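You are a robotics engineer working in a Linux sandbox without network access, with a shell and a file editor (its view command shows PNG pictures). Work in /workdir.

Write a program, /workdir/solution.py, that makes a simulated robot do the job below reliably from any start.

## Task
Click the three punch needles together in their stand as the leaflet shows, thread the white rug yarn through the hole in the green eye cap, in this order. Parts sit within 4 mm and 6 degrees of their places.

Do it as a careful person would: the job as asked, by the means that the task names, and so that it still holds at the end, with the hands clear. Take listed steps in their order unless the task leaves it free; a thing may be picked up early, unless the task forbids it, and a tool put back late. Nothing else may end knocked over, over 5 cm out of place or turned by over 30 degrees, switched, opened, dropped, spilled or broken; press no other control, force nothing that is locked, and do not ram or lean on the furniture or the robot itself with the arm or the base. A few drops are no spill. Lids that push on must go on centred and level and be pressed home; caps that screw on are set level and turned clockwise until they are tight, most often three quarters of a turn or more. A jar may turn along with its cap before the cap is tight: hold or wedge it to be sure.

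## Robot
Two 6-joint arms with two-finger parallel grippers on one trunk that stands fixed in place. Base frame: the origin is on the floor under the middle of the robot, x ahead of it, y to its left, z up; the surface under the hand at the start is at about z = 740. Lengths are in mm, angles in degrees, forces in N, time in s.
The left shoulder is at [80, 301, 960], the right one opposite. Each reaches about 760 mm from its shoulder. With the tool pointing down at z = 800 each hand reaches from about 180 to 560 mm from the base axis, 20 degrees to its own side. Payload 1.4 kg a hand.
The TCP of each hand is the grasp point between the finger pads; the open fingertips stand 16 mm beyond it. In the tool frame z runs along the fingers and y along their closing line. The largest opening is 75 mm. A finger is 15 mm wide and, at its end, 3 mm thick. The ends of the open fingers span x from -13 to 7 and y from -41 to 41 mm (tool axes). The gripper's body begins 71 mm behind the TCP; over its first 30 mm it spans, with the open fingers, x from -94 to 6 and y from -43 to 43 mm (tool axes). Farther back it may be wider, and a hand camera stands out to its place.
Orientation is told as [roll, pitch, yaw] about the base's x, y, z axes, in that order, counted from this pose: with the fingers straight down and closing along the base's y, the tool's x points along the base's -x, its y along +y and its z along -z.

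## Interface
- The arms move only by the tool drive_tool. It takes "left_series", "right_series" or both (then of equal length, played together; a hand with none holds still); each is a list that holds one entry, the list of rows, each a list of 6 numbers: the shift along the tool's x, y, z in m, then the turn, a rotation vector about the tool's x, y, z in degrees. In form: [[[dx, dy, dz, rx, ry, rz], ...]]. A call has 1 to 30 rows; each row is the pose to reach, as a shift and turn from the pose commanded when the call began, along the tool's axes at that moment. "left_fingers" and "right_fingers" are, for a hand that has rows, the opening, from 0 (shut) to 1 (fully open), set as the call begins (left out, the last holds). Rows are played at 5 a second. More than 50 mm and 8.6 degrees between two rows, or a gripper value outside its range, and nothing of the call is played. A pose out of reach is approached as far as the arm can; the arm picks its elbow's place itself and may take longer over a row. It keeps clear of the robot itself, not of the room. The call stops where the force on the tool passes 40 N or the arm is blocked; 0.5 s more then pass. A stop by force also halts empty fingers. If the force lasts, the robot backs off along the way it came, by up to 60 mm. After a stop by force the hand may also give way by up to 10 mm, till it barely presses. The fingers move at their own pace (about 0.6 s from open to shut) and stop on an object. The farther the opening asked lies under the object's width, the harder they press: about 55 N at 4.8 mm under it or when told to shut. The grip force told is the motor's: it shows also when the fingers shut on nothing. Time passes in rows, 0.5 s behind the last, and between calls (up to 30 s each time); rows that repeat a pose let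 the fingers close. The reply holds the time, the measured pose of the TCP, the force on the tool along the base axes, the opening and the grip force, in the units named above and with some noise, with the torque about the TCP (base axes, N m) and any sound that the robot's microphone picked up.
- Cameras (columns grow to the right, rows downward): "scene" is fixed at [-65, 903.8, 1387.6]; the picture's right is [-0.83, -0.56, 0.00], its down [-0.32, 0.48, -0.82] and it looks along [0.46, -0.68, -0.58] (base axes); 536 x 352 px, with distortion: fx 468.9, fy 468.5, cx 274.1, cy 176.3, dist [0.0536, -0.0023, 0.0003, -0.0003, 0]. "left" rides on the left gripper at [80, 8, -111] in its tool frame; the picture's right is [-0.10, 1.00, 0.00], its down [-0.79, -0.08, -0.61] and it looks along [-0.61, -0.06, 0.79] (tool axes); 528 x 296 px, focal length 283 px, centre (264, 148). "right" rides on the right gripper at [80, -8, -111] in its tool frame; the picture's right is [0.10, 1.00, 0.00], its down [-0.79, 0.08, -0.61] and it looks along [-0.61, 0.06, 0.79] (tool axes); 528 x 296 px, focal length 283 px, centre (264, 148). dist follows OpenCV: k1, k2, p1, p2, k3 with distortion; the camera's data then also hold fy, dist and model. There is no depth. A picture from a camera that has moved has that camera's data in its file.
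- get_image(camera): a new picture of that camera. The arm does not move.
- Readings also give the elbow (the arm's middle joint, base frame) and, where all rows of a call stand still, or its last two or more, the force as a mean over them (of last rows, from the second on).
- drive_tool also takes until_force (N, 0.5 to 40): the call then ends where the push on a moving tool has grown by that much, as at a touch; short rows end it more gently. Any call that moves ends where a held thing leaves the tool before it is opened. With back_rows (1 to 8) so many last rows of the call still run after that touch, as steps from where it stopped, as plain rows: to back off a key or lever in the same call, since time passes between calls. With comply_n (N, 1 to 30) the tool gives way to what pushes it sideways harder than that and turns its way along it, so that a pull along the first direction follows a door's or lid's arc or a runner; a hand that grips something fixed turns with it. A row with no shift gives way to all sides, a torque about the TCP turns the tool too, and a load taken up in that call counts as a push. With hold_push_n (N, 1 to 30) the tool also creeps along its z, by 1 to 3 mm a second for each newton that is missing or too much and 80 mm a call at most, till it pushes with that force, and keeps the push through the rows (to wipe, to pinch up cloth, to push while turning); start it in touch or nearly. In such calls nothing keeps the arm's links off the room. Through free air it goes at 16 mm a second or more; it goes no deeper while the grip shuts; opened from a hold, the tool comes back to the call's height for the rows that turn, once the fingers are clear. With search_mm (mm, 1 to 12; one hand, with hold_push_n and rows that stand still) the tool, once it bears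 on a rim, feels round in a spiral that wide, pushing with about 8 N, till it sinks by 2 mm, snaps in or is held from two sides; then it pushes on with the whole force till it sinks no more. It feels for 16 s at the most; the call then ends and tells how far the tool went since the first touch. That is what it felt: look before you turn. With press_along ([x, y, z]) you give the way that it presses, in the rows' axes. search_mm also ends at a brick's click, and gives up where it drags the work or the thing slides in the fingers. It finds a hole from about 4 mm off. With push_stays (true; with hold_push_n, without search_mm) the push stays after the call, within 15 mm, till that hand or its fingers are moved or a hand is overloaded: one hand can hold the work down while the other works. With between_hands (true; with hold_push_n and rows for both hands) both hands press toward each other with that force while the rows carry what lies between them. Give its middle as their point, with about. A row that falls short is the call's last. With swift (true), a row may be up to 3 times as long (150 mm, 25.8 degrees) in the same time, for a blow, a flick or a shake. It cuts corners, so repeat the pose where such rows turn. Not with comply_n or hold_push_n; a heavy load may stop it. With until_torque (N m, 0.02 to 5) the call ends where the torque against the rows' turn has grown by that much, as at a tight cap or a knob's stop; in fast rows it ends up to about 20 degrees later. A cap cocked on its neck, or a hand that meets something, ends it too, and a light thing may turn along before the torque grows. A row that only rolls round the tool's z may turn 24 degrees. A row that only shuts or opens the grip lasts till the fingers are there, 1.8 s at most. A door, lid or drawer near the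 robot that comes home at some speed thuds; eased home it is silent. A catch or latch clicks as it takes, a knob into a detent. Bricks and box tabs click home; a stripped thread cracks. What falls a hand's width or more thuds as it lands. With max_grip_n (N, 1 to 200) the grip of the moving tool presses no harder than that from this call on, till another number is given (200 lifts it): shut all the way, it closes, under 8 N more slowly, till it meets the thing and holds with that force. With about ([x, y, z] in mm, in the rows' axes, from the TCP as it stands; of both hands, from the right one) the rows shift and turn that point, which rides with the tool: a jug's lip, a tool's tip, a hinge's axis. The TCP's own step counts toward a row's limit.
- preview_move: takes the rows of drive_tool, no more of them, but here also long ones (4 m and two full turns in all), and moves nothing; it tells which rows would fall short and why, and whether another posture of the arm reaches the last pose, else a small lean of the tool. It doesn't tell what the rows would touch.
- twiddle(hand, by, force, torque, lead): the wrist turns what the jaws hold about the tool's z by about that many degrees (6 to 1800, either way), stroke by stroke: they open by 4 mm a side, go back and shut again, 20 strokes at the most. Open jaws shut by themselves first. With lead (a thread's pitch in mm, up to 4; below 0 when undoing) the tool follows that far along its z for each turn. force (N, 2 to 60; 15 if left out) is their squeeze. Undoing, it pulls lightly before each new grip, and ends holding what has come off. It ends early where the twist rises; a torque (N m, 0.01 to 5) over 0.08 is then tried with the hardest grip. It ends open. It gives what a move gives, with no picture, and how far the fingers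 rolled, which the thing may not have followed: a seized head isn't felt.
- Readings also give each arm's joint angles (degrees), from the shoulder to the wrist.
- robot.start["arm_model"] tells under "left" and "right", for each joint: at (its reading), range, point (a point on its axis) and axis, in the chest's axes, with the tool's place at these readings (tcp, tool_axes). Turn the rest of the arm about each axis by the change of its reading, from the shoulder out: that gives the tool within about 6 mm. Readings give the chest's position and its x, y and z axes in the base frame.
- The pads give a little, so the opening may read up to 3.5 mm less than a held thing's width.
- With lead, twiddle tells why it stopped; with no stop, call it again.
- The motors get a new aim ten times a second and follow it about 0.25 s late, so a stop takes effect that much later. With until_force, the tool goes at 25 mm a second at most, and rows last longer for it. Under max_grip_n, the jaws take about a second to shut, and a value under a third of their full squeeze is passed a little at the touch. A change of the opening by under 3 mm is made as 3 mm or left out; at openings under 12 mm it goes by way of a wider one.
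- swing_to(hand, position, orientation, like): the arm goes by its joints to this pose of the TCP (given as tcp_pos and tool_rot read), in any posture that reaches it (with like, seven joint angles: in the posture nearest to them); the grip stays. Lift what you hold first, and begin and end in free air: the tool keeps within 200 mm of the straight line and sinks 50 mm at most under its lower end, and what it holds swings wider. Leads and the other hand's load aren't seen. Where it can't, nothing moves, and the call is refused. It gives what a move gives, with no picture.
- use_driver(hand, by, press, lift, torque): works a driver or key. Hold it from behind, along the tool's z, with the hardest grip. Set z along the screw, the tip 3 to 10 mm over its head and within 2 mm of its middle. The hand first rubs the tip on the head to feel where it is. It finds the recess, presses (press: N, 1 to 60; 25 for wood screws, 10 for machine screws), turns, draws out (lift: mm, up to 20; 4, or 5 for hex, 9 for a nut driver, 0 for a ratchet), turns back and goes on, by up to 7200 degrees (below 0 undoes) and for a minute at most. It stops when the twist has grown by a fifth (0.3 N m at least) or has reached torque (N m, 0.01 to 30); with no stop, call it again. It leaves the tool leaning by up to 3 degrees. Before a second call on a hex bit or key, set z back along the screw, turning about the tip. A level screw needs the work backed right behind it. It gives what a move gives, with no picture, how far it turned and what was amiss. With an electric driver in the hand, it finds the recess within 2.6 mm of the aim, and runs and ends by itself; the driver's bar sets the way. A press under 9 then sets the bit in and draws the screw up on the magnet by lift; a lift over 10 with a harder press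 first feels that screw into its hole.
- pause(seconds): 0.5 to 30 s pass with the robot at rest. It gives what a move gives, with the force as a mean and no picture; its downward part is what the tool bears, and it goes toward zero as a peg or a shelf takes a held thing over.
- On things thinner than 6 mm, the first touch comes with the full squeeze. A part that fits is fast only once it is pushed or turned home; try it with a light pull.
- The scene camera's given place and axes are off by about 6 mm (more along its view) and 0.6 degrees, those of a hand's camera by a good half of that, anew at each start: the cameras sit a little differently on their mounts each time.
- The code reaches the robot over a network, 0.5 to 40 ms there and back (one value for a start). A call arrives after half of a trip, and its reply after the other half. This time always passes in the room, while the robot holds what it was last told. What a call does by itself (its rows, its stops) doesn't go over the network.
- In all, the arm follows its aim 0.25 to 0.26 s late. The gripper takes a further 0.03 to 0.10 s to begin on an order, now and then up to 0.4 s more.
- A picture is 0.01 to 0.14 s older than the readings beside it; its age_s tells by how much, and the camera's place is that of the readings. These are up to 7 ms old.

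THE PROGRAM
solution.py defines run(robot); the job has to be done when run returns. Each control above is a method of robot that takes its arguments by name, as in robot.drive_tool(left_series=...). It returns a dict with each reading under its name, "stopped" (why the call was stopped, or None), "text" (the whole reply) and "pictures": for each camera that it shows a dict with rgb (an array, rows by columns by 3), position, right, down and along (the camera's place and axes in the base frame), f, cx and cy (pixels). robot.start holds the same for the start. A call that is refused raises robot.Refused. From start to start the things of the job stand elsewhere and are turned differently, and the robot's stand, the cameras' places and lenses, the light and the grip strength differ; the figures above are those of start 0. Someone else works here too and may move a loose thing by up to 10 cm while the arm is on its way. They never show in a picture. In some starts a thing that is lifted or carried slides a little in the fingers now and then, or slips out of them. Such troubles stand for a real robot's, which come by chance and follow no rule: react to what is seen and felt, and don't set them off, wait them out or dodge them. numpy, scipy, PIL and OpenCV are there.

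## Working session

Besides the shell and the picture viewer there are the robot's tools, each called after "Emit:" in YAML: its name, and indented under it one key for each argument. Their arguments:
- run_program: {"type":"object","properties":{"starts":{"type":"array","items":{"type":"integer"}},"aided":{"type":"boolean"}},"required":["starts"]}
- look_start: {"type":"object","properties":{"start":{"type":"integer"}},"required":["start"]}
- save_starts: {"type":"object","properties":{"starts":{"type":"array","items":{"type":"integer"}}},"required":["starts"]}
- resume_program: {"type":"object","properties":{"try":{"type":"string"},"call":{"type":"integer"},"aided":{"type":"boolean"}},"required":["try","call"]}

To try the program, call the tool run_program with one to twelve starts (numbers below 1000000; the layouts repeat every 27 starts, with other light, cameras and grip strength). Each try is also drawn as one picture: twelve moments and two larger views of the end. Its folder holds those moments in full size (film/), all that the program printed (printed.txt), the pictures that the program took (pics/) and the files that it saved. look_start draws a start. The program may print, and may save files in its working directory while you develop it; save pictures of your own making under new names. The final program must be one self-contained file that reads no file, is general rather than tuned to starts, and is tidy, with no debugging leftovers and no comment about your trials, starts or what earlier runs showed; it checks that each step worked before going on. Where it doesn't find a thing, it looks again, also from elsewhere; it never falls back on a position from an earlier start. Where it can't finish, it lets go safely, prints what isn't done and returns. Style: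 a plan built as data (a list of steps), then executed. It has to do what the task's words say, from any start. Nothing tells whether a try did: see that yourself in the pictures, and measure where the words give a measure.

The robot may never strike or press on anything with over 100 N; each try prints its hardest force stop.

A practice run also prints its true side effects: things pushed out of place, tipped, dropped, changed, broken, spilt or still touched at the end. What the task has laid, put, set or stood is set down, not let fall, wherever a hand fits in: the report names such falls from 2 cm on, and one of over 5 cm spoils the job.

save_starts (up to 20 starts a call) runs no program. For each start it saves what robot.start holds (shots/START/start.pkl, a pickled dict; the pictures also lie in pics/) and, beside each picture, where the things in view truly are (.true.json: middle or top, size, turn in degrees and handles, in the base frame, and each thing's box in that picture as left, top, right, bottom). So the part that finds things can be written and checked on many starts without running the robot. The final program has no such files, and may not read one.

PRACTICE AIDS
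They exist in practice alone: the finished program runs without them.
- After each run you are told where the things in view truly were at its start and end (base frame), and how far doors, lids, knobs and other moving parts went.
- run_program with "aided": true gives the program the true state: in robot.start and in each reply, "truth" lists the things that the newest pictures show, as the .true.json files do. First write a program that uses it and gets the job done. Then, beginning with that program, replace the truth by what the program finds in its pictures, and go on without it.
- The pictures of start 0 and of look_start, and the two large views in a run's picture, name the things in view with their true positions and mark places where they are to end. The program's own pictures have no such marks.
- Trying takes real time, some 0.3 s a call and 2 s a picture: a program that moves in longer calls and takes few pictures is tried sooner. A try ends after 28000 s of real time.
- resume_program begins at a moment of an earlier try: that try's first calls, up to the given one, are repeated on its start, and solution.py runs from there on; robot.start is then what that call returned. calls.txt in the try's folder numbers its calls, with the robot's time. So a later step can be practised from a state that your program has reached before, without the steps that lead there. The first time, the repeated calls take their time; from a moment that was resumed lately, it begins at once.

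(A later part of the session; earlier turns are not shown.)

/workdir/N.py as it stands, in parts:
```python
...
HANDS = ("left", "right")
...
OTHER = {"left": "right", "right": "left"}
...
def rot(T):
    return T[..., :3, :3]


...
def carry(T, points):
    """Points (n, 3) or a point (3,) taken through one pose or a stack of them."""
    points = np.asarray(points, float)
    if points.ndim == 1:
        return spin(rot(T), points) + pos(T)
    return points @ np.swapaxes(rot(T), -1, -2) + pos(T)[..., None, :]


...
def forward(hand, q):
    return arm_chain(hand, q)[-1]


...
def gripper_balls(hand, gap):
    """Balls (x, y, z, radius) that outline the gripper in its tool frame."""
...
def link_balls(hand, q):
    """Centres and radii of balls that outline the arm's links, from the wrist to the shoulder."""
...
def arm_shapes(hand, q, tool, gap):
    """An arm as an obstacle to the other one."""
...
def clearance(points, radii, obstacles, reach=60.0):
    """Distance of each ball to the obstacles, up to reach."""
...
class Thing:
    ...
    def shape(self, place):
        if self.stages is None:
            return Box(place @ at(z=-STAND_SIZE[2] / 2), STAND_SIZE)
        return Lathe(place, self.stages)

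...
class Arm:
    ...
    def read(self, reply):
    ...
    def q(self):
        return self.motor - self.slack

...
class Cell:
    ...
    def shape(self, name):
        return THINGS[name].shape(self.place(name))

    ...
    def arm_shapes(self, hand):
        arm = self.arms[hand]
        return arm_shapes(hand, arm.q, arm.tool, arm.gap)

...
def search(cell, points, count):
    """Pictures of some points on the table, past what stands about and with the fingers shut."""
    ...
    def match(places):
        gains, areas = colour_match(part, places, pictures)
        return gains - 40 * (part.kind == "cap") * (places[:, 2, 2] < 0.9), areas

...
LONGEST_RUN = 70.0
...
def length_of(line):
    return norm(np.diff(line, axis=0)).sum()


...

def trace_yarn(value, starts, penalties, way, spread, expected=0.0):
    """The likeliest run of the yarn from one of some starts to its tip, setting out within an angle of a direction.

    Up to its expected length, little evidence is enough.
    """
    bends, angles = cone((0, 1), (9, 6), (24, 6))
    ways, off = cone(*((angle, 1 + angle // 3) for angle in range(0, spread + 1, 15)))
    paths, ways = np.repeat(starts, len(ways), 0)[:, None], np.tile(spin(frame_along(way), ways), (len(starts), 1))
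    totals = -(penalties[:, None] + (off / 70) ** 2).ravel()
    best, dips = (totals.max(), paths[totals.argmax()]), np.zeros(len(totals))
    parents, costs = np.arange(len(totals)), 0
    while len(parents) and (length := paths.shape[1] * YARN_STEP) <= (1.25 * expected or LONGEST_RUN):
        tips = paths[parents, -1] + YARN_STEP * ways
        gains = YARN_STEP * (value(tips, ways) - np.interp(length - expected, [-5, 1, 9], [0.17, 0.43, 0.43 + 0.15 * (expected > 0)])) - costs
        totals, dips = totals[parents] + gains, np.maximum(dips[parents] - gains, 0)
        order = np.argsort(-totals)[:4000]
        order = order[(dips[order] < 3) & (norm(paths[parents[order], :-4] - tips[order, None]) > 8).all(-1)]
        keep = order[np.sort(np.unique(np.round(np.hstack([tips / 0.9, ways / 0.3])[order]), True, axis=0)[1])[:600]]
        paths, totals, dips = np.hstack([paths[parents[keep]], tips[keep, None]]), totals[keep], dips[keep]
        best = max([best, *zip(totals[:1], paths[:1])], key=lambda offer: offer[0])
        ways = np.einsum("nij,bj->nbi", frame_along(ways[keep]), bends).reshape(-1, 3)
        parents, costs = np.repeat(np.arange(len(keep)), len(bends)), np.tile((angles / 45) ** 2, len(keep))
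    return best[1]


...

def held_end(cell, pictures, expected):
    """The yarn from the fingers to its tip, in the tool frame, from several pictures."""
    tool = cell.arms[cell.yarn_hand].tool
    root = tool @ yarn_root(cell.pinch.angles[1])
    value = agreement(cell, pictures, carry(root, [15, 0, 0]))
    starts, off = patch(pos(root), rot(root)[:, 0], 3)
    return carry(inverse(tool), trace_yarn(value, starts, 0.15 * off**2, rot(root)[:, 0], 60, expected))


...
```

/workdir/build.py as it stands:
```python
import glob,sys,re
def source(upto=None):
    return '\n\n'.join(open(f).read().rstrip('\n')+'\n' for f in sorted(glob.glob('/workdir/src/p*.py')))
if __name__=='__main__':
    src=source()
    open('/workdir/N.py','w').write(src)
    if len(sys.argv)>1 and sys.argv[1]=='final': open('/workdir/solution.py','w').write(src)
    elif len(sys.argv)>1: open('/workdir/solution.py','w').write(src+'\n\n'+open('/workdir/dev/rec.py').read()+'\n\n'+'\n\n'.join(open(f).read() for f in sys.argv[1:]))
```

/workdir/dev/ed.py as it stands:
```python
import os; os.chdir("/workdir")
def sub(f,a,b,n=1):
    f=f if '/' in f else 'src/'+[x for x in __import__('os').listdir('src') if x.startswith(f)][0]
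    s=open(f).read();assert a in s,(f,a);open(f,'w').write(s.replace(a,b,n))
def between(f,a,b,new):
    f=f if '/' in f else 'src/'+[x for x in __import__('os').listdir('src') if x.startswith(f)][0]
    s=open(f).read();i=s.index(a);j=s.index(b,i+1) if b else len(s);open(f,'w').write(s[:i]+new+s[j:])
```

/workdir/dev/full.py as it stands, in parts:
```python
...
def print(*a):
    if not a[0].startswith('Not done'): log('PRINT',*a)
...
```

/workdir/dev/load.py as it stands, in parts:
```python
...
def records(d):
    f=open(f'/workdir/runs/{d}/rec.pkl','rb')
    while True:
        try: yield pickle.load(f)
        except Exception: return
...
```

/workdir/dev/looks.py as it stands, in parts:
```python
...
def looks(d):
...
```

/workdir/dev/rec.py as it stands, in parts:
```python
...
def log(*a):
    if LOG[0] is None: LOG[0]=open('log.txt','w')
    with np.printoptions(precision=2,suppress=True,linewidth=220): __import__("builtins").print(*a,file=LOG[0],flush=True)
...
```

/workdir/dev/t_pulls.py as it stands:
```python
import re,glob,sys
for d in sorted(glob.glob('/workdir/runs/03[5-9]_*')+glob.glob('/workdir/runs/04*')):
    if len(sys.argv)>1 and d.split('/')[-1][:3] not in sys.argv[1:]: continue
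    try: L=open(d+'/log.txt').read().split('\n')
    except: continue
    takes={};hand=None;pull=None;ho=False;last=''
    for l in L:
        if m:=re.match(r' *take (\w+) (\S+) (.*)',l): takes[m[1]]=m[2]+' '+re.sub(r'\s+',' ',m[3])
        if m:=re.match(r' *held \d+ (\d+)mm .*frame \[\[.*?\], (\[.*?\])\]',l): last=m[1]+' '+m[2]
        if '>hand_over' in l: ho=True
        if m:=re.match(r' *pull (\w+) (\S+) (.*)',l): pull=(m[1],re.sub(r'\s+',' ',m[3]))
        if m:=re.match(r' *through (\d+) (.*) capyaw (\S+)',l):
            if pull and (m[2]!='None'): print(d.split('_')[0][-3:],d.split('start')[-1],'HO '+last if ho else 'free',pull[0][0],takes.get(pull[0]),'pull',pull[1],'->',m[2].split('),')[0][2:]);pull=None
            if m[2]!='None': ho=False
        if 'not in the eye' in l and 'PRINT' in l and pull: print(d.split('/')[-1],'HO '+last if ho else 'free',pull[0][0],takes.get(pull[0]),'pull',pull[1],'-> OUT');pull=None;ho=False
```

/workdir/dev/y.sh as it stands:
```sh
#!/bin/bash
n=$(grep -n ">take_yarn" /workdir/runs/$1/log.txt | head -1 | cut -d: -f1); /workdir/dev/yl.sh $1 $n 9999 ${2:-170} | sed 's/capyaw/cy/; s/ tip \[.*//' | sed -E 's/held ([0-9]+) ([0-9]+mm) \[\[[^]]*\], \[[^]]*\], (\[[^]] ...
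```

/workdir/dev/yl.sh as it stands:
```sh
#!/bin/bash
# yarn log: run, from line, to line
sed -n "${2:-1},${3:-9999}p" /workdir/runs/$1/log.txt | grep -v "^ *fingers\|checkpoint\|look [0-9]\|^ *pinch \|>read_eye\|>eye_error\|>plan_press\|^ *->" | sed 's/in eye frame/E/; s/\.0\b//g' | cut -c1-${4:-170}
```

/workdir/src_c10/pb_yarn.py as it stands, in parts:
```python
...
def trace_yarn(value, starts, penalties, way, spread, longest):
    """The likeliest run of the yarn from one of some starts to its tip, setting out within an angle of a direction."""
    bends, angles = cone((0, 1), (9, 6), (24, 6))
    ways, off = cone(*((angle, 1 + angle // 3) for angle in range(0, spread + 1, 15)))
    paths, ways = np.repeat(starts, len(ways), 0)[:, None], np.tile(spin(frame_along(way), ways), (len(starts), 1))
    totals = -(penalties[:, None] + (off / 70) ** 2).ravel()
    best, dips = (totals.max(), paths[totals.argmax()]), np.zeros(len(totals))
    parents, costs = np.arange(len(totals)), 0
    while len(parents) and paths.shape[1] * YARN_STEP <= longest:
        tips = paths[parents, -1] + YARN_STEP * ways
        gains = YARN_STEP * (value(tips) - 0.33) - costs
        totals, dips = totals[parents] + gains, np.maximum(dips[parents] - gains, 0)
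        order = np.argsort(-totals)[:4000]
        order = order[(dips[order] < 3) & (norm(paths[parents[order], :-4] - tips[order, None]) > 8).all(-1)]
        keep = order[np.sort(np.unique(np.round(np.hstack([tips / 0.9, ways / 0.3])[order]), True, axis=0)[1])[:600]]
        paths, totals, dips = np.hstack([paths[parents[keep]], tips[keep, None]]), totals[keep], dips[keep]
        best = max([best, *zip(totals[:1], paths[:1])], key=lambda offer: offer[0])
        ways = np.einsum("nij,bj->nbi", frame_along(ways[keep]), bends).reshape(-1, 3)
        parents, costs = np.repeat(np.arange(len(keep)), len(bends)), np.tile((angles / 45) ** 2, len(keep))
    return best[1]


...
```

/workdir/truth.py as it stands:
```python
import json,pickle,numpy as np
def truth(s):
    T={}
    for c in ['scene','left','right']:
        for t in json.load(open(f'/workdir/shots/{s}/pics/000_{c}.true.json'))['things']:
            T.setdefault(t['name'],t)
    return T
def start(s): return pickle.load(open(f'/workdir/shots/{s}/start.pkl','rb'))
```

```bash
cd /workdir/dev && cat > t_b.py <<'E'
from looks import *
from load import records
R=records('042_start134')
for i in range(644,659):
    n,kw,r=R[i]
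    if n=='drive_tool':
        h='left' if 'left_series' in kw else 'right'
        print(i,h,np.shape(kw[h+'_series'])[1],r['stopped'],r[h+'_tcp_pos'],r[h+'_tool_rot'],r[h+'_ft_force'],np.delete(r[h+'_joint angles'],2).round().astype(int),'| other',r[OTHER[h]+'_ft_force'],np.delete(r[OTHER[h]+'_joint angles'],2).round().astype(int))
        if r['stopped'] or 'out of reach' in r['text']: print(r['text'][:500])
E
OMP_NUM_THREADS=1 timeout 200 python3 t_b.py; grep -n "def link_balls" -B2 -A32 ../src/p2*; grep -n "def arm_shapes" -A16 ../src/p2*
```

```text
71-
72-
73:def link_balls(hand, q):
74-    """Centres and radii of balls that outline the arm's links, from the wrist to the shoulder."""
75-    shoulder, elbow, pitch, wrist, link, _ = arm_chain(hand, q)
76-    centres = [wrist + spin(link, [x, 0, 0]) for x in (45.0, 75.0)] + [wrist, (wrist + pitch) / 2, pitch]
77-    centres += [pitch + f * (elbow - pitch) for f in (0.2, 0.4, 0.6, 0.8, 1)]
78-    centres += [shoulder + f * (elbow - shoulder) for f in (0.75, 0.5)]
79-    return np.stack(centres, -2), np.array([42.0, 42, 38, 38, 46, 42, 42, 44, 50, 60, 45, 45])
80-
81-
82-def arm_shapes(hand, q, tool, gap):
83-    """An arm as an obstacle to the other one."""
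84-    shoulder, elbow, pitch, wrist, link, _ = arm_chain(hand, q)
85-    camera = carry(tool, [88, 8 * SIDE[hand], -121])
86-    return [Rod(shoulder, elbow, 55), Rod(elbow, pitch, 56), Rod(pitch, wrist, 46),
87-            Rod(wrist, wrist + spin(link, [70.0, 0, 0]), 46), Rod(wrist, carry(tool, [-44, 0, -120]), 33),
88-            Rod(carry(tool, [-20, 0, -115]), camera, 8), Rod(camera, camera, 22)] + finger_boxes(tool, gap)
89-
90-
91-def finger_boxes(tool, gap):
92-    boxes = [Box(tool @ at(-44, 0, -80), np.array([100, max(86, gap + 46), 38]))]
93-    for (z0, *_), (z1, back, front, thick) in zip(FINGER_SECTIONS, FINGER_SECTIONS[1:]):
94-        size = np.array([front - back, gap + 2 * thick, z0 - z1])
95-        boxes.append(Box(tool @ at((back + front) / 2, 0, (z0 + z1) / 2), size))
96-    return boxes
97-
98-
99-TRUNK = [Box(at(z=817), np.array([320.0, 870, 66])), Rod(np.array([-45.0, 0, 850]), np.array([-45.0, 0, 1600]), 35),
100-         *(Rod(arm_base(hand) - 120 * UP, arm_base(hand), 50) for hand in HANDS)]
101-
102-
103-def clearance(points, radii, obstacles, reach=60.0):
104-    """Distance of each ball to the obstacles, up to reach."""
105-    flat = points.reshape(-1, 3)
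82:def arm_shapes(hand, q, tool, gap):
83-    """An arm as an obstacle to the other one."""
84-    shoulder, elbow, pitch, wrist, link, _ = arm_chain(hand, q)
85-    camera = carry(tool, [88, 8 * SIDE[hand], -121])
86-    return [Rod(shoulder, elbow, 55), Rod(elbow, pitch, 56), Rod(pitch, wrist, 46),
87-            Rod(wrist, wrist + spin(link, [70.0, 0, 0]), 46), Rod(wrist, carry(tool, [-44, 0, -120]), 33),
88-            Rod(carry(tool, [-20, 0, -115]), camera, 8), Rod(camera, camera, 22)] + finger_boxes(tool, gap)
89-
90-
91-def finger_boxes(tool, gap):
92-    boxes = [Box(tool @ at(-44, 0, -80), np.array([100, max(86, gap + 46), 38]))]
93-    for (z0, *_), (z1, back, front, thick) in zip(FINGER_SECTIONS, FINGER_SECTIONS[1:]):
94-        size = np.array([front - back, gap + 2 * thick, z0 - z1])
95-        boxes.append(Box(tool @ at((back + front) / 2, 0, (z0 + z1) / 2), size))
96-    return boxes
97-
98-Traceback (most recent call last):
  File "/workdir/dev/t_b.py", line 5, in <module>
    n,kw,r=R[i]
           ~^^^
TypeError: 'generator' object is not subscriptable
```

```bash
cd /workdir/dev && sed -i "s/R=records('042_start134')/R=list(itertools.islice(records('042_start134'),661))/" t_b.py && OMP_NUM_THREADS=1 timeout 200 python3 t_b.py; grep -n "def body_room" -A14 ../src/p2*
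```

```text
645 right 30 None [428.4, 202.4, 1033.4] [-47.1, -27.6, 151.9] [-5.6, -5.2, -2.9] [ 50  44  47  42  63 -77] | other [-1.9, 0.5, -0.7] [  -3    8  112   62   96 -100]
646 right 2 None [430.0, 203.4, 1034.7] [-47.7, -26.4, 154.0] [-0.5, 1.1, 1.3] [ 50  45  45  43  62 -80] | other [-2.0, -1.2, -1.1] [  -3    8  112   62   96 -100]
647 right 2 None [430.0, 203.3, 1034.5] [-47.7, -26.4, 154.0] [-0.2, 0.6, -0.4] [ 50  45  45  43  62 -80] | other [-3.1, -0.8, -0.8] [  -3    8  112   62   96 -100]
649 right 8 None [442.9, 234.8, 1021.1] [-58.6, -6.0, 177.8] [-3.5, -2.7, -0.8] [  49   47   52   30   55 -108] | other [-2.7, -0.7, -1.1] [  -3    8  112   62   96 -100]
651 left 8 None [352.6, 349.7, 914.5] [-2.0, 5.2, -97.4] [3.2, 0.7, -0.3] [  2   7 114  61  95 -95] | other [-2.7, -2.5, -0.6] [  49   47   52   30   55 -108]
653 left 3 None [353.9, 349.6, 911.8] [-2.2, 5.0, -97.4] [-1.7, 0.2, -0.5] [  2   7 114  61  95 -96] | other [-2.9, -2.4, 0.6] [  49   47   52   30   55 -108]
655 right 7 None [443.4, 234.6, 1020.9] [-58.6, -6.0, 177.8] [-2.3, -2.0, -0.6] [  49   47   52   30   55 -108] | other [-2.4, 1.5, -0.9] [  2   7 114  61  95 -96]
time: 1242.1
left_tcp_pos: [353.9, 349.6, 911.8]
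left_tool_rot: [-2.2, 5.0, -97.4]
left_ft_force: [-2.4, 1.5, -0.9]
left_ft_torque: [0.06, 0.06, -0.01]
left_finger_gap: 0.3
left_grasp_force: 54.5
left_joint angles: [1.8, 7.4, 0.0, 113.5, 60.8, 95.2, -95.5]
left_elbow: [114.1, 298.0, 1221.8]
right_tcp_pos: [443.4, 234.6, 1020.9]
right_tool_rot: [-58.6, -6.0, 177.8]
right_ft_force: [-2.3, -2.0, -0.6]
right_ft_torque: [-0.07, 0.02, -0.04]
right_finger_gap: 75.0
right_grasp_force: 0.2
right_joint an
656 right 9 None [443.6, 234.6, 1021.0] [-58.6, -6.0, 177.8] [-3.3, -2.6, 0.3] [  49   47   52   30   55 -108] | other [-3.1, 0.5, 0.3] [  2   7 114  61  95 -96]
time: 1242.9
left_tcp_pos: [354.0, 349.6, 911.8]
left_tool_rot: [-2.2, 5.0, -97.4]
left_ft_force: [-3.1, 0.5, 0.3]
left_ft_torque: [0.02, 0.01, -0.04]
left_finger_gap: 0.3
left_grasp_force: 55.3
left_joint angles: [1.8, 7.4, 0.0, 113.5, 60.8, 95.2, -95.5]
left_elbow: [114.1, 298.0, 1221.8]
right_tcp_pos: [443.6, 234.6, 1021.0]
right_tool_rot: [-58.6, -6.0, 177.8]
right_ft_force: [-3.3, -2.6, 0.3]
right_ft_torque: [-0.07, 0.03, -0.03]
right_finger_gap: 75.0
right_grasp_force: 0.1
right_joint angl
657 left 9 None [353.4, 350.3, 964.1] [-1.8, 5.1, -97.2] [0.8, -0.7, -1.8] [  2   5 104  72  95 -95] | other [-3.2, -1.6, 0.4] [  49   47   52   30   55 -108]
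658 right 9 None [472.4, 194.6, 1000.7] [-58.1, -6.1, 178.0] [5.0, 4.3, -0.1] [  44   45   59   28   51 -113] | other [-0.1, 0.2, -1.8] [  2   5 104  72  95 -95]
116:def body_room(hand, q, balls):
117-    """How far an arm with these balls at its hand stays from the robot's trunk and both its upper arms."""
118-    shoulder, elbow, *_, tool = arm_chain(hand, q)
119-    links, radii = link_balls(hand, q)
120-    balls = balls[(balls[:, 3] > 0) | (np.arange(len(balls)) % 5 == 0)]
121-    points, radii = np.concatenate([carry(tool, balls[:, :3]), links[..., :-2, :]], -2), np.append(balls[:, 3], radii[:-2])
122-    way, along = (points - shoulder[..., None, :])[..., :-6, :], unit(elbow - shoulder)[..., None, :]
123-    beside = norm(way - np.clip(np.sum(way * along, -1, keepdims=True), 0, UPPER_ARM) * along) - radii[:-6] - 55
124-    other = Rod(arm_base(OTHER[hand]), arm_base(OTHER[hand]) + UPPER_ARM * UP, 50)
125-    return np.minimum(clearance(points, radii, [*TRUNK, other], 45).min(-1), beside.min(-1))
```

```bash
cd /workdir/dev && cat > t_b.py <<'E'
from looks import *
from load import records
R=list(itertools.islice(records('042_start134'),661))
print(R[655][2]['text'][-420:]);print(R[656][2]['text'][-320:])
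for i in (649,651,653,657):
    r=R[i][2];q={h:np.delete(r[h+'_joint angles'],2) for h in HANDS}
    for h in HANDS:
        o=OTHER[h];T=forward(h,q[h]);B=gripper_balls(h,r[h+'_finger_gap']);L,rad=link_balls(h,q[h])
        P=np.vstack([carry(T,B[:,:3]),L]);rr=np.append(B[:,3],rad)
        c=clearance(P,rr,arm_shapes(o,q[o],forward(o,q[o]),r[o+'_finger_gap']),200);k=c.argmin()
        print(i,h,c.min().round(1),k-len(B),B[k].round() if k<len(B) else '',P[k].round())
E
OMP_NUM_THREADS=1 timeout 200 python3 t_b.py; grep -h "stopped short" ../runs/04[012]_*/log.txt | grep PRINT | sort | uniq -c
```

```text
ht_grasp_force: 0.2
right_joint angles: [48.9, 47.4, 0.0, 51.9, 30.2, 54.7, -108.3]
right_elbow: [200.9, -138.1, 1139.1]
right hand out of reach, approached as far as the arm can: row 1 (row 1: the arm would meet the other arm; short by 18.0 mm and 2.0 degrees)
right joints allow a turn about the tool's z of: [0.0, 0.0]
chest position: [0.1, -0.1, 960.1]
chest axes: [[1.0, 0.0, 0.0], [0.0, 1.0, 0.0], [0.0, 0.0, 1.0]]
00.9, -138.1, 1139.1]
right hand out of reach, approached as far as the arm can: row 1 (row 1: the arm would meet the other arm; short by 9.0 mm and 1.0 degrees)
right joints allow a turn about the tool's z of: [0.0, 0.0]
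chest position: [0.1, -0.1, 960.1]
chest axes: [[1.0, 0.0, 0.0], [0.0, 1.0, 0.0], [0.0, 0.0, 1.0]]
649 left 15.9 1  [ 433.  322. 1075.]
649 right 13.6 -199 [ -8. -40.  15.   0.] [ 439.  269. 1048.]
651 left -11.0 1  [ 426.  289. 1074.]
651 right -10.7 -187 [-12. -41.   9.   0.] [ 435.  264. 1053.]
653 left -11.7 1  [ 428.  288. 1071.]
653 right -11.6 -187 [-12. -41.   9.   0.] [ 436.  264. 1052.]
657 left 20.5 0  [ 396.  290. 1125.]
657 right 21.4 -103 [-46. -55. -40.   0.] [ 405.  230. 1092.]
      1 PRINT Could not push the yarn into the green eye: the right arm stopped short
      1 PRINT Could not put the green cap in its place: the left arm stopped short
      1 PRINT While clearing the right hand: the right arm stopped short
```

```bash
cd /workdir && for s in 122 123; do grep -B9 -m1 "TROUBLE.*cannot reach along" runs/042_start$s/log.txt | cut -c1-170; echo; done; grep -h "PRINT" runs/04[01]_*/log.txt | sed 's/PRINT //; s/\(red\|blue\|green\) //g' | sort | uniq -c | sort -rn | head -30; python3 dev/t_pulls.py 041 042 | cut -c1-150 | head -60
```

```text
        look 34 l found 1 missed [] green point: 65/70 moved 1.0 err [ 4.4 -2.4  0.5] tilt 90/90 yaw 145 z 748
        >note_parts green point [call 107]
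   direct left 131 250.0 0.0
  >pick green point left p131 r250 s0.02 w3 o11 d4 k0 [call 107]
    >close_on green point left p131 r250 s0.02 w3 o11 d4 k0 [call 107]
      fingers l 11.0 -> 11.3 f [-4.3 -1.2  0.4]
      look 35 l found 1 missed [] green point: 55/60 moved 0.0 err [ 4.3 -2.4  0.5] tilt 90/90 yaw 145 z 748
      look 36 l found 1 missed [] green point: 36/44 moved 0.0 err [ 4.3 -2.3  0.6] tilt 90/90 yaw 145 z 748
      fingers l 0 -> 2.3 f [4.9 0.6 1.6]
    TROUBLE the left arm cannot reach along that line

   pinch right 75.0 -1 [-14.  26.  -6.] 0.13
   pinch right 110.0 -1 [18. 31.  7.] 0.0
  >pinch_yarn right out52 side1 [-41.  27.   3.] s0.17 [call 315]
    fingers r 14.0 -> 13.6 f [-3.9 -0.8  0.7]
    look 84 r found 0 missed [] green cap: - moved 0.0 err [-0.2 -0.6 -0.1] tilt 0/0 yaw 91 z 896
    fingers r 6 -> 5.6 f [0.3 0.7 3.3]
    fingers r 0 -> 0.0 f [3.4 2.3 4.7]
    look 85 r found 0 missed [] green cap: - moved 0.0 err [-0.2 -0.6 -0.1] tilt 0/0 yaw 91 z 896
     held 86 30mm [[0.9, -0.0, 18.6], [14.0, -6.0, 25.4], [26.1, -8.4, 31.7]] in eye frame [[370.7, 92.8, -110.6], [390.2, 115.2, -110.1]] capyaw 91 tip [  74. -155. -155
    TROUBLE the right arm cannot reach along that line

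     18 Could not push the yarn into the eye: the yarn does not go into the eye
      6 Could not put the point in its place: the point is not where it should be
      4 Could not put the point in its place: the point is not to be found
      4 Could not click the handle home: no hand can get over the handle
      4 Could not click the cap home: no hand can get over the cap
      3 Could not put the point in its place: the point does not go on
      3 Could not put the handle in its place: the point is not where it should be
      3 Could not put the handle in its place: the handle does not go on
      2 Could not turn the eye of the cap across the stand: no hand can get over the cap
      2 Could not take the end of the yarn: the end of the yarn cannot be taken
      2 Could not put the point in its place: the point does not sit in the fingers as it did
      2 Could not put the point in its place: something is in the way of the left hand
      2 Could not look the table over: the stand is not to be found
      2 Could not draw the yarn through the eye: the yarn is not in the eye
      1 Could not take the end of the yarn: the right arm cannot reach along that line
      1 Could not take the end of the yarn: something is in the way of the left hand
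      1 Could not see that the yarn stays in the eye: the yarn has slid back
      1 Could not put the handle in its place: the fingers did not shut on the handle
      1 Could not put the handle in its place: something is in the way of the left hand
041 109 HO 36 [29.7, -4.3, -0.4] l 0.81 [20. -1. -1.] pull [100. 2. -23.] -> 70, [18.0, -4.0, -53.0]
041 110 HO 36 [-26.8, -2.3, -12.6] r 0.41 [-22. -1. -10.] pull [-96. -48. -1.] -> 70, [-22.0, 1.0, -57.0]
041 116 HO 38 [22.9, 15.1, -14.7] l 0.94 [15. 12. -9.] pull [ 95. 4. -40.] -> 66, [17.0, 20.0, -55.0]
041 121 free l 0.98 [ 3. -23. -8.] pull [ 97. 6. -24.] -> 70, [22.0, -2.0, -60.0]
041_start122 HO 28 [19.4, 10.8, -4.8] l 0.26 [16. 11. -3.] pull [ 88. 1. -44.] -> OUT
041 123 HO 38 [-30.3, 0.8, 7.7] l 1.0 [-19. 1. 5.] pull [-98. -34. 0.] -> 70, [-22.0, -4.0, -59.0]
041 124 HO 36 [-25.5, 4.6, -10.2] l 0.82 [-15. 2. -1.] pull [-90. 44. -16.] -> 70, [-6.0, -5.0, -47.0]
041 126 HO 36 [-28.6, -9.2, 6.5] l 1.0 [-13. -5. 6.] pull [-84. -40. -30.] -> 70, [-19.0, -6.0, -61.0]
041 128 HO 38 [-29.6, 0.9, 7.1] r 0.79 [-20. 2. 9.] pull [-97. -36. 15.] -> 70, [-25.0, 9.0, -59.0]
041 133 HO 38 [-22.6, -15.1, -7.9] l 0.93 [-13. -12. -2.] pull [-100. -11. -7.] -> 50, [-12.0, 11.0, -43.0]
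041 133 free l 0.21 [-15. 13. -21.] pull [-76. -16. -52.] -> 42, [-11.0, 17.0, -31.0]
041 134 free l 1.0 [9. 5. 8.] pull [ 93. 6. -34.] -> 70, [20.0, 5.0, -61.0]
042 109 HO 38 [-30.3, 5.7, -0.1] l 1.0 [-19. 6. 3.] pull [-91. 41. 1.] -> 24, [-8.0, 18.0, 6.0]
042 109 free l 1.0 [-5. 8. 6.] pull [-94. -35. 7.] -> 24, [-1.0, 18.0, 10.0]
042 109 free l 0.99 [-3. 3. 7.] pull [-98. -32. 11.] -> 26, [1.0, 17.0, 13.0]
042 109 free l 1.0 [-2. 8. 9.] pull [-90. 48. -17.] -> 24, [5.0, 16.0, 11.0]
042 109 free l 0.98 [1. 7. 8.] pull [-93. 43. -7.] -> 70, [12.0, 11.0, -66.0]
042 109 free l 0.99 [-3. 4. 6.] pull [-86. 34. -49.] -> 70, [-27.0, 20.0, -57.0]
042 110 HO 36 [-24.9, 3.5, -7.8] l 0.41 [-21. 3. -8.] pull [-87. 42. -52.] -> 70, [-16.0, 5.0, -57.0]
042 116 HO 34 [-26.8, 3.2, 1.9] r 0.61 [-17. 3. 1.] pull [-97. 31. 12.] -> 58, [-21.0, 22.0, -45.0]
042 118 HO 36 [28.8, -5.0, -1.6] l 1.0 [17. -4. 2.] pull [102. -0. -2.] -> 22, [18.0, -1.0, 13.0]
042 118 free r 0.99 [ 5. -0. 7.] pull [ 90. 0. -46.] -> 22, [14.0, -1.0, 14.0]
042 118 free r 1.0 [ 7. -1. 8.] pull [100. 14. -31.] -> 14, [7.0, 4.0, 10.0]
042 122 free l 0.96 [13. -9. 9.] pull [99. 18. -6.] -> 70, [25.0, -5.0, -60.0]
042 123 HO 38 [-29.1, -1.3, -8.4] l 0.99 [-20. -3. -5.] pull [-92. -42. -21.] -> 70, [-17.0, -11.0, -61.0]
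042 124 HO 36 [-28.4, -1.7, 3.4] l 0.98 [-19. -1. 6.] pull [-95. 34. 13.] -> 70, [-16.0, 2.0, -59.0]
042 126 HO 36 [-28.9, -8.9, 2.3] l 0.98 [-19. -7. 5.] pull [-97. -36. 18.] -> 70, [-18.0, -7.0, -60.0]
042 128 HO 42 [-32.8, -4.9, -2.7] r 0.57 [-22. -2. 1.] pull [-82. -44. -41.] -> 70, [-20.0, 4.0, -58.0]
```

```bash
cd /workdir/dev && OMP_NUM_THREADS=1 timeout 100 python3 calls.py 042_start121 left 114 131 | cut -c1-150; OMP_NUM_THREADS=1 timeout 100 python3 calls.py 042_start121 right 114 131 | cut -c1-150; cat load.py; grep -n "def resting_poses" -A12 ../src/p8_survey.py; grep -n "def spot_parts" -B42 -A36 ../src/p8_survey.py | sed -n 1,100p
```

```text
114 17 [414.7, 478.5, 803.6] [2.7, 28.6, 117.1] [-1.5, -2.5, 1.4] 34.6 [-43  49  86  56  64  71] 
116 6 [413.0, 477.3, 764.6] [2.7, 29.0, 116.9] [0.5, 0.4, 1.2] 34.6 [-43  54  87  50  63  70] 
118 4 [416.5, 481.0, 757.0] [1.9, 28.8, 116.1] [-0.1, 0.0, 0.6] 34.6 [-43  56  86  50  63  70] 
119 1 [417.4, 481.3, 756.2] [1.5, 28.8, 116.3] [3.5, 3.7, 3.8] 34.6 [-43  56  86  49  63  70] 
120 1 [417.3, 480.9, 755.5] [1.0, 28.8, 116.2] [2.2, 2.9, 6.2] 34.6 [-43  55  87  48  63  70] 
121 1 [417.0, 480.6, 755.6] [1.3, 28.8, 116.5] [1.4, 0.9, 5.5] 34.6 [-43  55  87  48  63  70] 
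122 1 [416.1, 480.3, 756.3] [1.6, 28.7, 116.6] [4.0, 3.8, 3.3] 34.6 [-43  55  87  48  63  70] 
123 1 [415.8, 480.0, 756.1] [1.7, 28.8, 116.7] [3.2, 3.5, 4.8] 34.6 [-43  55  87  48  63  70] 
124 1 [415.5, 479.7, 756.0] [1.6, 28.6, 116.9] [3.8, 4.5, 5.3] 34.6 [-43  55  87  48  63  71] 
125 1 [415.5, 479.6, 755.9] [2.0, 28.6, 117.4] [3.8, 3.9, 6.2] 34.6 [-43  55  87  48  63  71] 
126 1 [413.7, 478.6, 755.5] [1.6, 28.6, 116.2] [3.3, 2.6, 6.1] 34.6 [-43  55  88  48  63  70] 
127 1 [404.7, 470.4, 759.9] [4.6, 29.6, 117.3] [3.41, 2.23, 7.76] 14.3 [-43  55  88  51  63  70] 
128 2 [399.2, 466.6, 758.0] [6.5, 29.4, 118.1] [0.57, 0.21, 5.5] 14.3 [-43  55  89  52  64  70] 
129 7 [402.6, 465.7, 808.7] [5.8, 29.4, 117.8] [-0.6, -0.1, -1.4] 14.3 [-43  48  88  59  64  70] 
131 26 [553.2, 161.5, 859.3] [-2.0, -57.4, 34.8] [-0.5, -0.1, 1.4] 14.3 [ 27  37  97   7 136  44] 
import sys;sys.path.insert(0,'/workdir');sys.path.insert(0,'/workdir/dev')
from N import *
import pickle
np.set_printoptions(precision=2,suppress=True,linewidth=220)
def records(d):
    f=open(f'/workdir/runs/{d}/rec.pkl','rb')
    while True:
        try: yield pickle.load(f)
        except Exception: return
import truth as TR,time
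class Still:
    def __init__(self,d): self.start=next(records(d))[2]
def load_survey(d):
    cell=Cell(Still(d));pics=[]
    for D in pickle.load(open(f'/workdir/runs/{d}/survey.pkl','rb')):
        p=Picture.__new__(Picture);p.__dict__.update(D);p.rgb=p.rgb.astype(np.float32);pics.append(p)
    return cell,pics
def tname(n): return 'needle stand' if n=='stand' else n.replace(' point',' needle point').replace(' handle',' needle handle').replace(' cap',' eye cap')
def centre_of(name,T):
    if name=='stand': return carry(T,[0,0,-23])
    st=THINGS[name].stages;return carry(T,[0,0,(st[:,0].min()+st[:,1].max())/2])
def draw(cell,p,names=None,scale=2,edges=True):
    im=cv2.resize(np.clip(p.rgb,0,255).astype(np.uint8),None,fx=scale,fy=scale,interpolation=cv2.INTER_CUBIC)
    for n in names or cell.known():
        T=cell.belief.place(n,p.postures)
        P=np.vstack([d.outline(carry(inverse(T),pos(p.place)))[0] for d in THINGS[n].drums]);P=carry(T,P);P=P[p.shows(P)]
        for u in p.project(P): cv2.circle(im,tuple(int(x) for x in np.round((u+.5)*scale-.5)),0,(255,255,0) if n in p.found else (255,0,255),-1)
    return im[...,::-1]
112:def resting_poses(part):
113-    """The ways a part may stand, lie or lean on the table or hang on the point block."""
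114-    tilts = {"point": (90, 76, 106), "handle": (93, 82, 103), "cap": (90, 135)}[part.kind]
115-    axes = [heading(h) * math.sin(math.radians(t)) + UP * math.cos(math.radians(t))
116-            for t in tilts for h in range(0, 360, 12 if part.kind != "cap" else 30)]
117-    poses = pose(frame_along(np.array(axes)), np.zeros(3))
118-    poses[:, 2, 3] = TABLE - part.lowest(poses)
119-    heights = [-part.stages[0, 0]] + [BLOCK_SIZE[2] + 7] * (part.kind == "point")
120-    return np.array([*(at(z=TABLE + height) for height in heights), *poses])
121-
122-
123-def colour_match(part, places, pictures):
124-    """For each place, the matching less the mismatching area of the part's colours, and the area in view."""
126-    for picture in pictures:
127-        weight = min(1, 350 / norm(picture.local(pos(places[0])))) ** 2
128-        views += weight
129-        for drum in part.drums:
130-            points, areas = drum.patches()
131-            points, areas = carry(places, points), areas @ np.swapaxes(rot(places), -1, -2)
132-            facing = np.maximum(np.sum(areas * unit(pos(picture.place) - points), -1), 0) * weight
133-            facing *= picture.shows(points[0].mean(0))
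134-            match = picture.sample(drum.colour, points) - (0.2 if drum.colour == "grey" else 0.4)
135-            gain += np.sum(facing * np.maximum(match, picture.sample("black", points) - 1.05), -1)
136-            area += facing.sum(-1)
137-    return gain / views, area / views
138-
139-
140-def likely_poses(part, picture, pixel, pictures, rng):
141-    """Gain, area and place of the resting pose behind a pixel that best explains the colours, and of its reverse."""
142-    def match(places):
143-        gains, areas = colour_match(part, places, pictures)
144-        return gains - 40 * (part.kind == "cap") * (places[:, 2, 2] < 0.9), areas
145-
146-    def polished(place):
147-        for size in (1.4, 1, 0.6, 0.35):
148-            jitter = rng.normal(size=(30, 3)) * size * (np.arange(30) > 0)[:, None]
149-            trials = pose(about(2, 6 * jitter[:, 2]) @ rot(place), pos(place) + jitter * [2.5, 2.5, 0])
150-            gains, areas = match(trials)
151-            place = trials[gains.argmax()]
152-        return gains.max(), areas[gains.argmax()], place
153-
154-    places = resting_poses(part)
155-    places[:, :3, 3] = picture.on_level(np.tile(pixel, (len(places), 1)), places[:, 2, 3])
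156-    results = [polished(places[k]) for k in np.argsort(-match(places)[0])[:1 if part.kind == "cap" else 3]]
157-    best = max(results, key=lambda result: result[0])
158-    pivot = at(*carry(best[2], part.middles()[0]))
159-    return [best] if best[2][2, 2] > 0.9 else [best, polished(rolled(pivot, 180) @ inverse(pivot) @ best[2])]
160-
161-
162-def on_work_area(cell, spot):
163-    """Whether a spot on the table is before the robot and not behind the leaflet."""
164-    hidden = [shape.distance(spot) < -3 for shape in cell.furniture.get("leaflet", [])[1:]]
165-    return norm(WORK_AREA - spot).min() < 70 and not any(hidden)
166-
167-
168:def spot_parts(cell, pictures, names):
169-    """Search the pictures for loose parts; gives the place of each that is found."""
170-    taken = [name for name in cell.known() if name not in names]
171-    shapes = [THINGS[name].shape(cell.place(name)) for name in taken] + cell.screens()
172-    found = {}
173-    for colour in {PARTS[name].colour for name in names}:
174-        own = [THINGS[name].shape(cell.place(name)) for name in taken if THINGS[name].colour in (colour, "")]
175-        blobs = [(area, picture, centre) for picture in pictures for centre, area in picture.blobs(colour)]
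176-        tried, offers = [], []
177-        for area, picture, centre in sorted(blobs, key=lambda blob: -blob[0]):
178-            spots = picture.on_level(np.tile(centre, (4, 1)), TABLE + np.array([9.0, 20, 34, 47]))
179-            if (not 90 < true_area(picture, spots[0], area) < 900 or norm(spots[0] - pos(picture.place)) > 750
180-                    or not on_work_area(cell, spots[0]) or any(norm(spots - spot).min() < 9 for spot in tried) or any(s.distance(spots).min() < 3 for s in own)):
181-                continue
182-            views = [[view for view in pictures if view.shows(spot, 6)
183-                      and not hidden_by(shapes, pos(view.place), spot[None])[0]] for spot in spots]
184-            around = np.array([(0, 0, 0), *(4 * heading(np.arange(0, 360, 60)))])
185-            support = [np.mean([view.sample(colour, spot + around).max() for view in seen] or [0])
186-                       for spot, seen in zip(spots, views)]
187-            if max(support) < 0.55:
188-                continue
189-            k = int(np.argmax(np.array(support) - [0, 0.05, 0.1, 0.1]))
190-            tried.append(spots[k])
191-            near = sorted(views[k], key=lambda view: norm(view.local(spots[k])))[:5]
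192-            fits = [(*fit, part) for part in PARTS.values() if part.colour == colour
193-                    for fit in likely_poses(part, picture, centre, near, cell.rng)]
194-            for gain, seen_area, guess, part in fits:
195-                if part.name in names and gain > max(0.75 * max(fit[0] for fit in fits), 0.12 * seen_area):
196-                    place, share = refine_part(part, guess, near, shapes)
197-                    offers.append((share + gain / seen_area, part.name, place, share))
198-        for _, name, place, share in sorted(offers, key=lambda offer: -offer[0]):
199-            apart = all(norm(pos(place) - pos(other)) > 10 for other in found.values())
200-            if name not in found and share > 0.45 and apart:
201-                found[name] = place
202-    return found
203-
204-
```

```bash
cd /workdir && grep -l "slipped" runs/*/log.txt 2>/dev/null | while read f; do echo "$f $(grep -h 'PRINT.*slipped' $f | sed 's/.*: //' | tr '\n' ';')"; done | cut -c1-200; for f in runs/0[34]*/log.txt; do grep -hE "cap: .*tilt [0-9]+/([3-9][0-9]|1[0-9][0-9]) " $f | grep -E "z 7[45][0-9]" | head -1 | sed "s|^ *|$f |" | cut -c1-190; done; sed -n 1,91p src/p4* | grep -n "cap" | cut -c1-220; sed -n '/^def refine_part/,/^def lying/p' src/p8_survey.py
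```

```text
runs/033_start9/log.txt the yarn has slipped in the fingers;the yarn has slipped in the fingers;
runs/035_start16/log.txt the yarn has slipped in the fingers;the yarn has slipped in the fingers;the yarn has slipped in the fingers;the yarn has slipped in the fingers;
runs/035_start17/log.txt the yarn has slipped in the fingers;the yarn has slipped in the fingers;the yarn has slipped in the fingers;
runs/035_start20/log.txt the yarn has slipped in the fingers;the yarn has slipped in the fingers;the yarn has slipped in the fingers;the yarn has slipped in the fingers;the yarn has slipped in the fin
runs/035_start21/log.txt the yarn has slipped in the fingers;
runs/035_start26/log.txt the yarn has slipped in the fingers;the yarn has slipped in the fingers;the yarn has slipped in the fingers;the yarn has slipped in the fingers;
runs/035_start8/log.txt the yarn has slipped in the fingers;the yarn has slipped in the fingers;
runs/042_start121/log.txt look 65 l found 1 missed ['green cap'] green cap: - moved 0.0 err [24.7 15.6  0.1] tilt 0/86 yaw 130 z 753
8:KINDS = ("point", "handle", "cap")
10:EYED = "green cap"
77:    """The roll that turns a cap's x along the hole of its eye; unlike the ring, yarn runs on over the cap's rim."""
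def refine_part(part, guess, pictures, shapes):
    """Fit a part's outline in several pictures; gives its place and the share of its outline that is seen."""
    place, traced = fit_outline(lambda place, span: [part.trace(view, place, span, shapes) for view in pictures],
                                guess, information(3, 3, 3, 5, 5, 1), (4, 3, 2))
    return place, sum(edges.hits(place) for edges in traced) / max(20, sum(edges.looked for edges in traced))


def lying(part, spots, bearings):
```

```bash
cd /workdir && cat dev/t_ends.py dev/looks.py | cut -c1-260; sed -n '/^def yarn_evidence/,/^def agreement/p' src/pb*; for s in 109 118 122 123 124 128 126 116 110; do echo -n "$s: "; dev/y.sh 042_start$s 400 | awk '/>feed_yarn/,0' | grep -E "held|>enter|ENTERED|>push_in|run_on" | sed -E 's/.*held [0-9]+ ([0-9]+)mm \[([^]]*)\].*/\1/; s/.*>enter.*/(/; s/.*ENTERED True.*/)T/; s/.*ENTERED False.*/)F/; s/.*>push_in.*/P/; s/.*run_on.*/>/' | tr '\n' ' '; echo; done
```

```text
from looks import *
import re
ims=[]
for d in sys.argv[1:]:
    L=open(f'/workdir/runs/{d}/log.txt').read().split('\n');ev=[];last=None;end=None
    for i,l in enumerate(L):
        if m:=re.match(r' *look (\d+)',l): last=int(m[1])
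        if m:=re.search(r'yarn end \[(.*?)\] dir (\S+)',l): end=(np.array(m[1].split(),float),float(m[2]),last)
        if m:=re.search(r'>pinch_yarn (\w+) out(\d+)',l):
            h=[re.search(r'held \d+ (\d+)mm',x) for x in L[i:i+14]];h=[x[1] for x in h if x][:2]
            if end: ev.append((*end,m[2],h))
            end=None
    want={e[2] for e in ev};LK={k:p for k,n,c,p,T in looks(d) if k in want}
    for e,dr,k,out,h in ev:
        p=LK[k];s=230/150;g=np.stack(np.meshgrid(np.arange(230),np.arange(230)),-1)/s-75
        c=e-25*heading(dr);P=c+np.dstack([-g[...,1],-g[...,0],0*g[...,0]]);u=p.project(P).astype(np.float32)
        im=cv2.remap(p.rgb.clip(0,255).astype(np.uint8)[...,::-1],u[...,0],u[...,1],cv2.INTER_CUBIC);q=(c-e)
        cv2.circle(im,(int((q[1]+75)*s),int((q[0]+75)*s)),7,(0,0,255),1);cv2.putText(im,f'{d[-3:]} {k} o{out} {"/".join(h)}',(2,14),0,.5,(255,0,0),2);ims.append(im)
n=7;ims+=[0*ims[0]]*(-len(ims)%n)
cv2.imwrite('/workdir/v/m.png',np.vstack([np.hstack(ims[i:i+n]) for i in range(0,len(ims),n)]))
from load import *
import N
class Un(pickle.Unpickler):
    def persistent_load(self,k): return None if k=='robot' else getattr(N,k[6:])
class FakeArm: pass
def looks(d):
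    f=open(f'/workdir/runs/{d}/looks.pkl','rb')
    while True:
        try: k,n,B,p,furn,gaps,T=Un(f).load()
        except EOFError: return
        for h in HANDS:
            if (h,'stretch') not in B.slots: B.renew((h,'stretch'),*ARM_ERRORS['stretch'][::-1])
        cell=Cell.__new__(Cell);cell.belief=B;cell.furniture=furn;cell.arms={};cell.yarn_fold=None;cell.rng=np.random.default_rng(0)
        for h in HANDS:
            a=FakeArm();a.q=p.postures[h];a.gap=gaps[h];a.tool=B.tool(h,a.q);cell.arms[h]=a
        p.rgb=p.rgb.astype(np.float32);p.after=p.place;cell.situate(p)
        yield k,n,cell,p,{t['name']:t for t in T or []}
def crop(p,point,half=22,scale=5,pts=None,col=(0,255,255)):
    u=np.round(p.project(point)).astype(int);im=cv2.copyMakeBorder(p.rgb.clip(0,255).astype(np.uint8)[...,::-1],200,200,200,200,0)
    im=cv2.resize(im[u[1]+200-half:u[1]+200+half,u[0]+200-half:u[0]+200+half],None,fx=scale,fy=scale,interpolation=cv2.INTER_CUBIC)
    if pts is not None:
        for v in p.project(pts): cv2.circle(im,tuple(int(x) for x in np.round((v-u+half+.5)*scale-.5)),1,col,-1)
    return im
def yarn_evidence(cell, picture, spot):
    """A function that tells from 0 to 1 how well a picture shows yarn that runs through points near a spot along directions.

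    Where they are hidden or lie before a pale ground, it is undecided.
    """
    scale, other = picture.f[0] / norm(picture.local(spot)), OTHER[picture.camera]
    pale = cv2.blur(paleness(picture) * np.clip((picture.rgb.min(-1) - 60) / 100, 0, 1), (5 * round(3 * scale) + 1,) * 2)
    image = np.dstack([strands(picture, 3 * scale), np.clip(pale - 0.4, 0, UNDECIDED)])
    shapes = arm_shapes(other, picture.postures[other], cell.belief.place(other, picture.postures), cell.arms[other].gap)
    ranges = sight_range(picture, shapes + [cell.shape(name) for name in cell.known() if name in PARTS])

    def value(points, ways):
        pixels = picture.project(points)
        (line, cosine, sine, least), run = lookup(image, pixels).T, (picture.project(points + ways) - pixels) / scale
        doubled = heading(2 * bearing(run))
        line -= 0.6 * np.minimum(2 * norm(run), 1) * (line - doubled[:, 0] * cosine - doubled[:, 1] * sine)
        hidden = norm(points - pos(picture.place)) > lookup(ranges, pixels / 4) + 3
        return np.where(picture.shows(points), np.maximum(line, np.maximum(least, UNDECIDED * hidden)), UNDECIDED)

    return value


def agreement(cell, pictures, spot):
109: 38 40 36 ( 40 38 > 38 )T 36 ( 38 38 > 38 )T 36 ( 38 38 > 38 )T P > 38 
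118: 36 36 ( 36 36 > 34 )T 36 ( 36 36 > 36 )T 36 ( 36 > 36 )T P > 36 
122: 38 38 ( 38 40 > 38 )T 38 ( 40 > 40 )T 38 ( 40 40 > 38 )T P > 38 
123: 40 ( 46 46 36 42 38 38 )F 38 ( 38 42 46 36 40 )F 40 ( 40 > 38 )T 38 ( 38 38 > 38 )T 38 ( 38 36 > 38 )T P > 38 
124: 34 ( 34 36 > 36 )T 34 ( 36 > 36 )T 36 ( 36 > 36 )T P > 36 
128: 42 ( 42 > 42 )T 42 ( 42 > 40 )T 42 ( 42 > 40 )T P > 42 
126: 36 ( 36 > 38 )T 36 ( 36 > 38 )T 36 ( 36 > 38 )T P > 36 
116: 34 34 32 ( 34 > 42 34 )T 32 ( 34 > 34 )T 34 ( 34 > 34 )T P > 34 
110: 36 ( 36 36 > 36 )T 36 ( 36 36 > 36 )T 36 ( 36 36 > 34 )T P > 36 
```

```bash
cd /workdir/dev && export OMP_NUM_THREADS=1 OPENBLAS_NUM_THREADS=1 && cat > edit1.py <<'E'
import sys;sys.path.insert(0,'/workdir/dev')
from ed import *
sub('pb','def trace_yarn(value, starts, penalties, way, spread, expected=0.0):','def trace_yarn(value, starts, penalties, way, spread, expected=0.0, longest=LONGEST_RUN):')
sub('pb','<= (1.25 * expected or LONGEST_RUN):','<= longest:')
sub('pc','def held_end(cell, pictures, expected):','def held_end(cell, pictures, expected, longest):')
sub('pc','rot(root)[:, 0], 60, expected))','rot(root)[:, 0], 60, expected, longest))')
E
python3 edit1.py; cd .. && python3 build.py >/dev/null; cd dev; cat > t_cap.py <<'E'
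from looks import *
import re
from types import SimpleNamespace as NS
def events(d):
    L=open(f'/workdir/runs/{d}/log.txt').read().split('\n');ks=[];near=False;ev=[]
    for l in L:
        if m:=re.search(r'>pinch_yarn (\w+) out(\d+) side\S+ \[(.*?)\]',l): hand,pitch=m[1],float(m[3].split()[1]);feed=False
        if '>feed_yarn' in l: feed=True
        if '>draw_yarn' in l or '>lay_yarn' in l: feed=False
        if m:=re.match(r' *look (\d+) (.)',l):
            if 'hand' in dir() and m[2]==hand[0]: ks=[]
            ks.append(int(m[1]))
        if 'run_up' in l: near='up'
        if 'run_on' in l: near='on'
        if 'ENTERED' in l: near=False
        if (m:=re.search(r'held (\d+) (\d+)mm (\[\[.*?\]\])',l)) and feed: ev.append((int(m[1]),hand,pitch,list(ks),near,int(m[2]),np.array(eval(m[3]))[-1]))
    return ev
for d in sys.argv[1:]:
    d,lo,hi=d.split(':');ev=[e for e in events(d) if int(lo)<=e[0]<=int(hi)];want={k for e in ev for k in e[3]};LK={}
    for k,n,c,p,T in looks(d):
        if k in want: LK[k]=(c,p)
    known=None
    for shot,hand,pitch,ks,near,ln,tip in ev:
        cell=LK[ks[-1]][0];pics=[LK[k][1] for k in ks];cell.yarn_hand=hand;cell.pinch=NS(angles=[0,pitch,0])
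        for p in pics: p.place=p.after
        if not near: known=ln;print(shot,'wait',ln,tip);continue
        if known is None: continue
        out=[]
        for sp in (2.5,0.5):
            r=held_end(cell,pics,known,known+sp);out.append(f'{length_of(r):.0f} {r[-1].round(1)}')
        print(shot,near,ln,tip,'|',*out)
        for p in pics: p.maps={}
E
timeout 550 python3 t_cap.py 042_start134:196:311 042_start123:0:150
```

```text
196 wait 34 [39.3  4.4 17.1]
200 up 40 [44.9  1.4 18.6] | 36 [41.6  3.7 18.1] 34 [39.6  4.  17.9]
204 up 36 [40.6  8.4 18.3] | 36 [40.5  8.1 18.2] 34 [38.6  7.8 16.6]
208 up 34 [38.5  7.8 17. ] | 34 [38.5  8.1 17.2] 34 [38.5  8.1 17.2]
212 on 38 [42.3  8.7 14.9] | 36 [40.7  8.6 16. ] 34 [38.8  8.8 16.4]
217 wait 34 [38.5  7.6 15.6]
221 up 38 [42.   9.7 17.3] | 36 [40.   9.5 17.3] 34 [38.   9.3 17.3]
225 on 36 [39.3 10.  15. ] | 36 [39.1 10.3 15.3] 34 [37.8  9.1 16.6]
231 wait 34 [39.4  3.2 21. ]
235 up 40 [43.4  3.1 10.2] | 36 [41.2  3.8 12.7] 34 [40.   4.2 14.4]
239 up 40 [41.8  6.1 26.3] | 34 [39.6  3.1 19.3] 34 [39.6  3.1 19.3]
243 up 32 [37.4  4.4 17.7] | 32 [37.3  4.3 17.5] 32 [37.3  4.3 17.5]
247 up 38 [40.7  2.5 24.3] | 34 [36.7  4.1 24.4] 34 [36.7  4.1 24.4]
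252 wait 34 [38.3  4.  19.2]
256 up 32 [37.5  4.4 19.1] | 30 [35.5  4.1 19.5] 30 [35.5  4.1 19.5]
260 on 40 [26.6  5.3 45.8] | 36 [26.   4.5 43.1] 34 [30.   5.  26.2]
266 wait 32 [37.8  4.2 17.2]
270 up 40 [39.7  1.6 25.4] | 32 [37.2  4.2 17.9] 32 [37.2  4.2 17.9]
274 up 32 [38.1  4.  16.2] | 30 [36.   4.  16.1] 30 [36.   4.  16.1]
278 up 32 [37.3  4.  17.4] | 32 [37.3  4.  17.4] 32 [37.3  4.  17.4]
282 on 38 [40.5 -2.5 13. ] | 34 [39.2 -2.1 14.7] 32 [37.7 -1.4 16. ]
286 on 36 [16.3 -8.  46.8] | 32 [17.9 -7.9 42.4] 32 [17.9 -7.9 42.4]
291 on 32 [38.5  0.2 14.7] | 32 [38.4  0.2 14.9] 32 [38.4  0.2 14.9]
295 up 34 [40.3  0.1 14.7] | 34 [40.3  0.1 14.7] 32 [38.3 -0.2 14.3]
299 up 40 [44.1 -0.6  8.2] | 34 [40.3  0.3 12.3] 32 [38.4  0.3 13.6]
303 up 36 [41.8 -1.  15.9] | 34 [40.1 -0.4 15.4] 32 [38.   0.6 15.3]
307 up 34 [40.2 -0.2 14.9] | 32 [38.3  0.2 15.5] 32 [38.3  0.2 15.5]
311 on 34 [33.1  0.2 26.4] | 32 [32.3  0.2 24.6] 32 [32.3  0.2 24.6]
103 wait 40 [ 43.6 -11.3  10.7]
107 up 46 [ 41.  -23.4  22.4] | 42 [ 39.4 -19.8  21.1] 40 [ 39.  -18.   20.1]
109 up 46 [ 41.9 -23.2  22.3] | 42 [ 40.1 -19.8  21.1] 40 [ 39.6 -18.5  20.4]
111 up 36 [ 37.4 -15.2  18.7] | 38 [ 38.9 -16.4  19.1] 38 [ 38.9 -16.4  19.1]
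115 up 42 [ 41.6 -15.8  17.9] | 42 [ 41.6 -15.8  17.9] 40 [ 39.7 -16.8  18.1]
119 up 38 [40.4  8.6  9. ] | 40 [40.6  9.7  8.3] 40 [40.6  9.7  8.3]
123 up 38 [ 34.6 -23.4   7.8] | 38 [ 34.8 -22.8   7.1] 38 [ 34.8 -22.8   7.1]
128 wait 38 [ 39.  -17.9  15.7]
132 up 38 [ 40.  -16.2  12.9] | 38 [ 40.  -16.3  13.2] 38 [ 40.  -16.3  13.2]
136 up 42 [41.   9.4 -0.1] | 40 [40.8  7.5  1.1] 38 [39.9  5.9  2.3]
140 up 46 [ 25.2 -32.3  35.5] | 40 [ 24.2 -27.5  32.4] 38 [ 23.8 -25.8  31.3]
142 up 36 [ 36.6 -18.   17.6] | 36 [ 36.6 -18.   17.6] 36 [ 36.6 -18.   17.6]
146 up 40 [ 44.3 -10.   14.2] | 38 [ 42.4 -10.6  14.9] 38 [ 42.4 -10.6  14.9]
```

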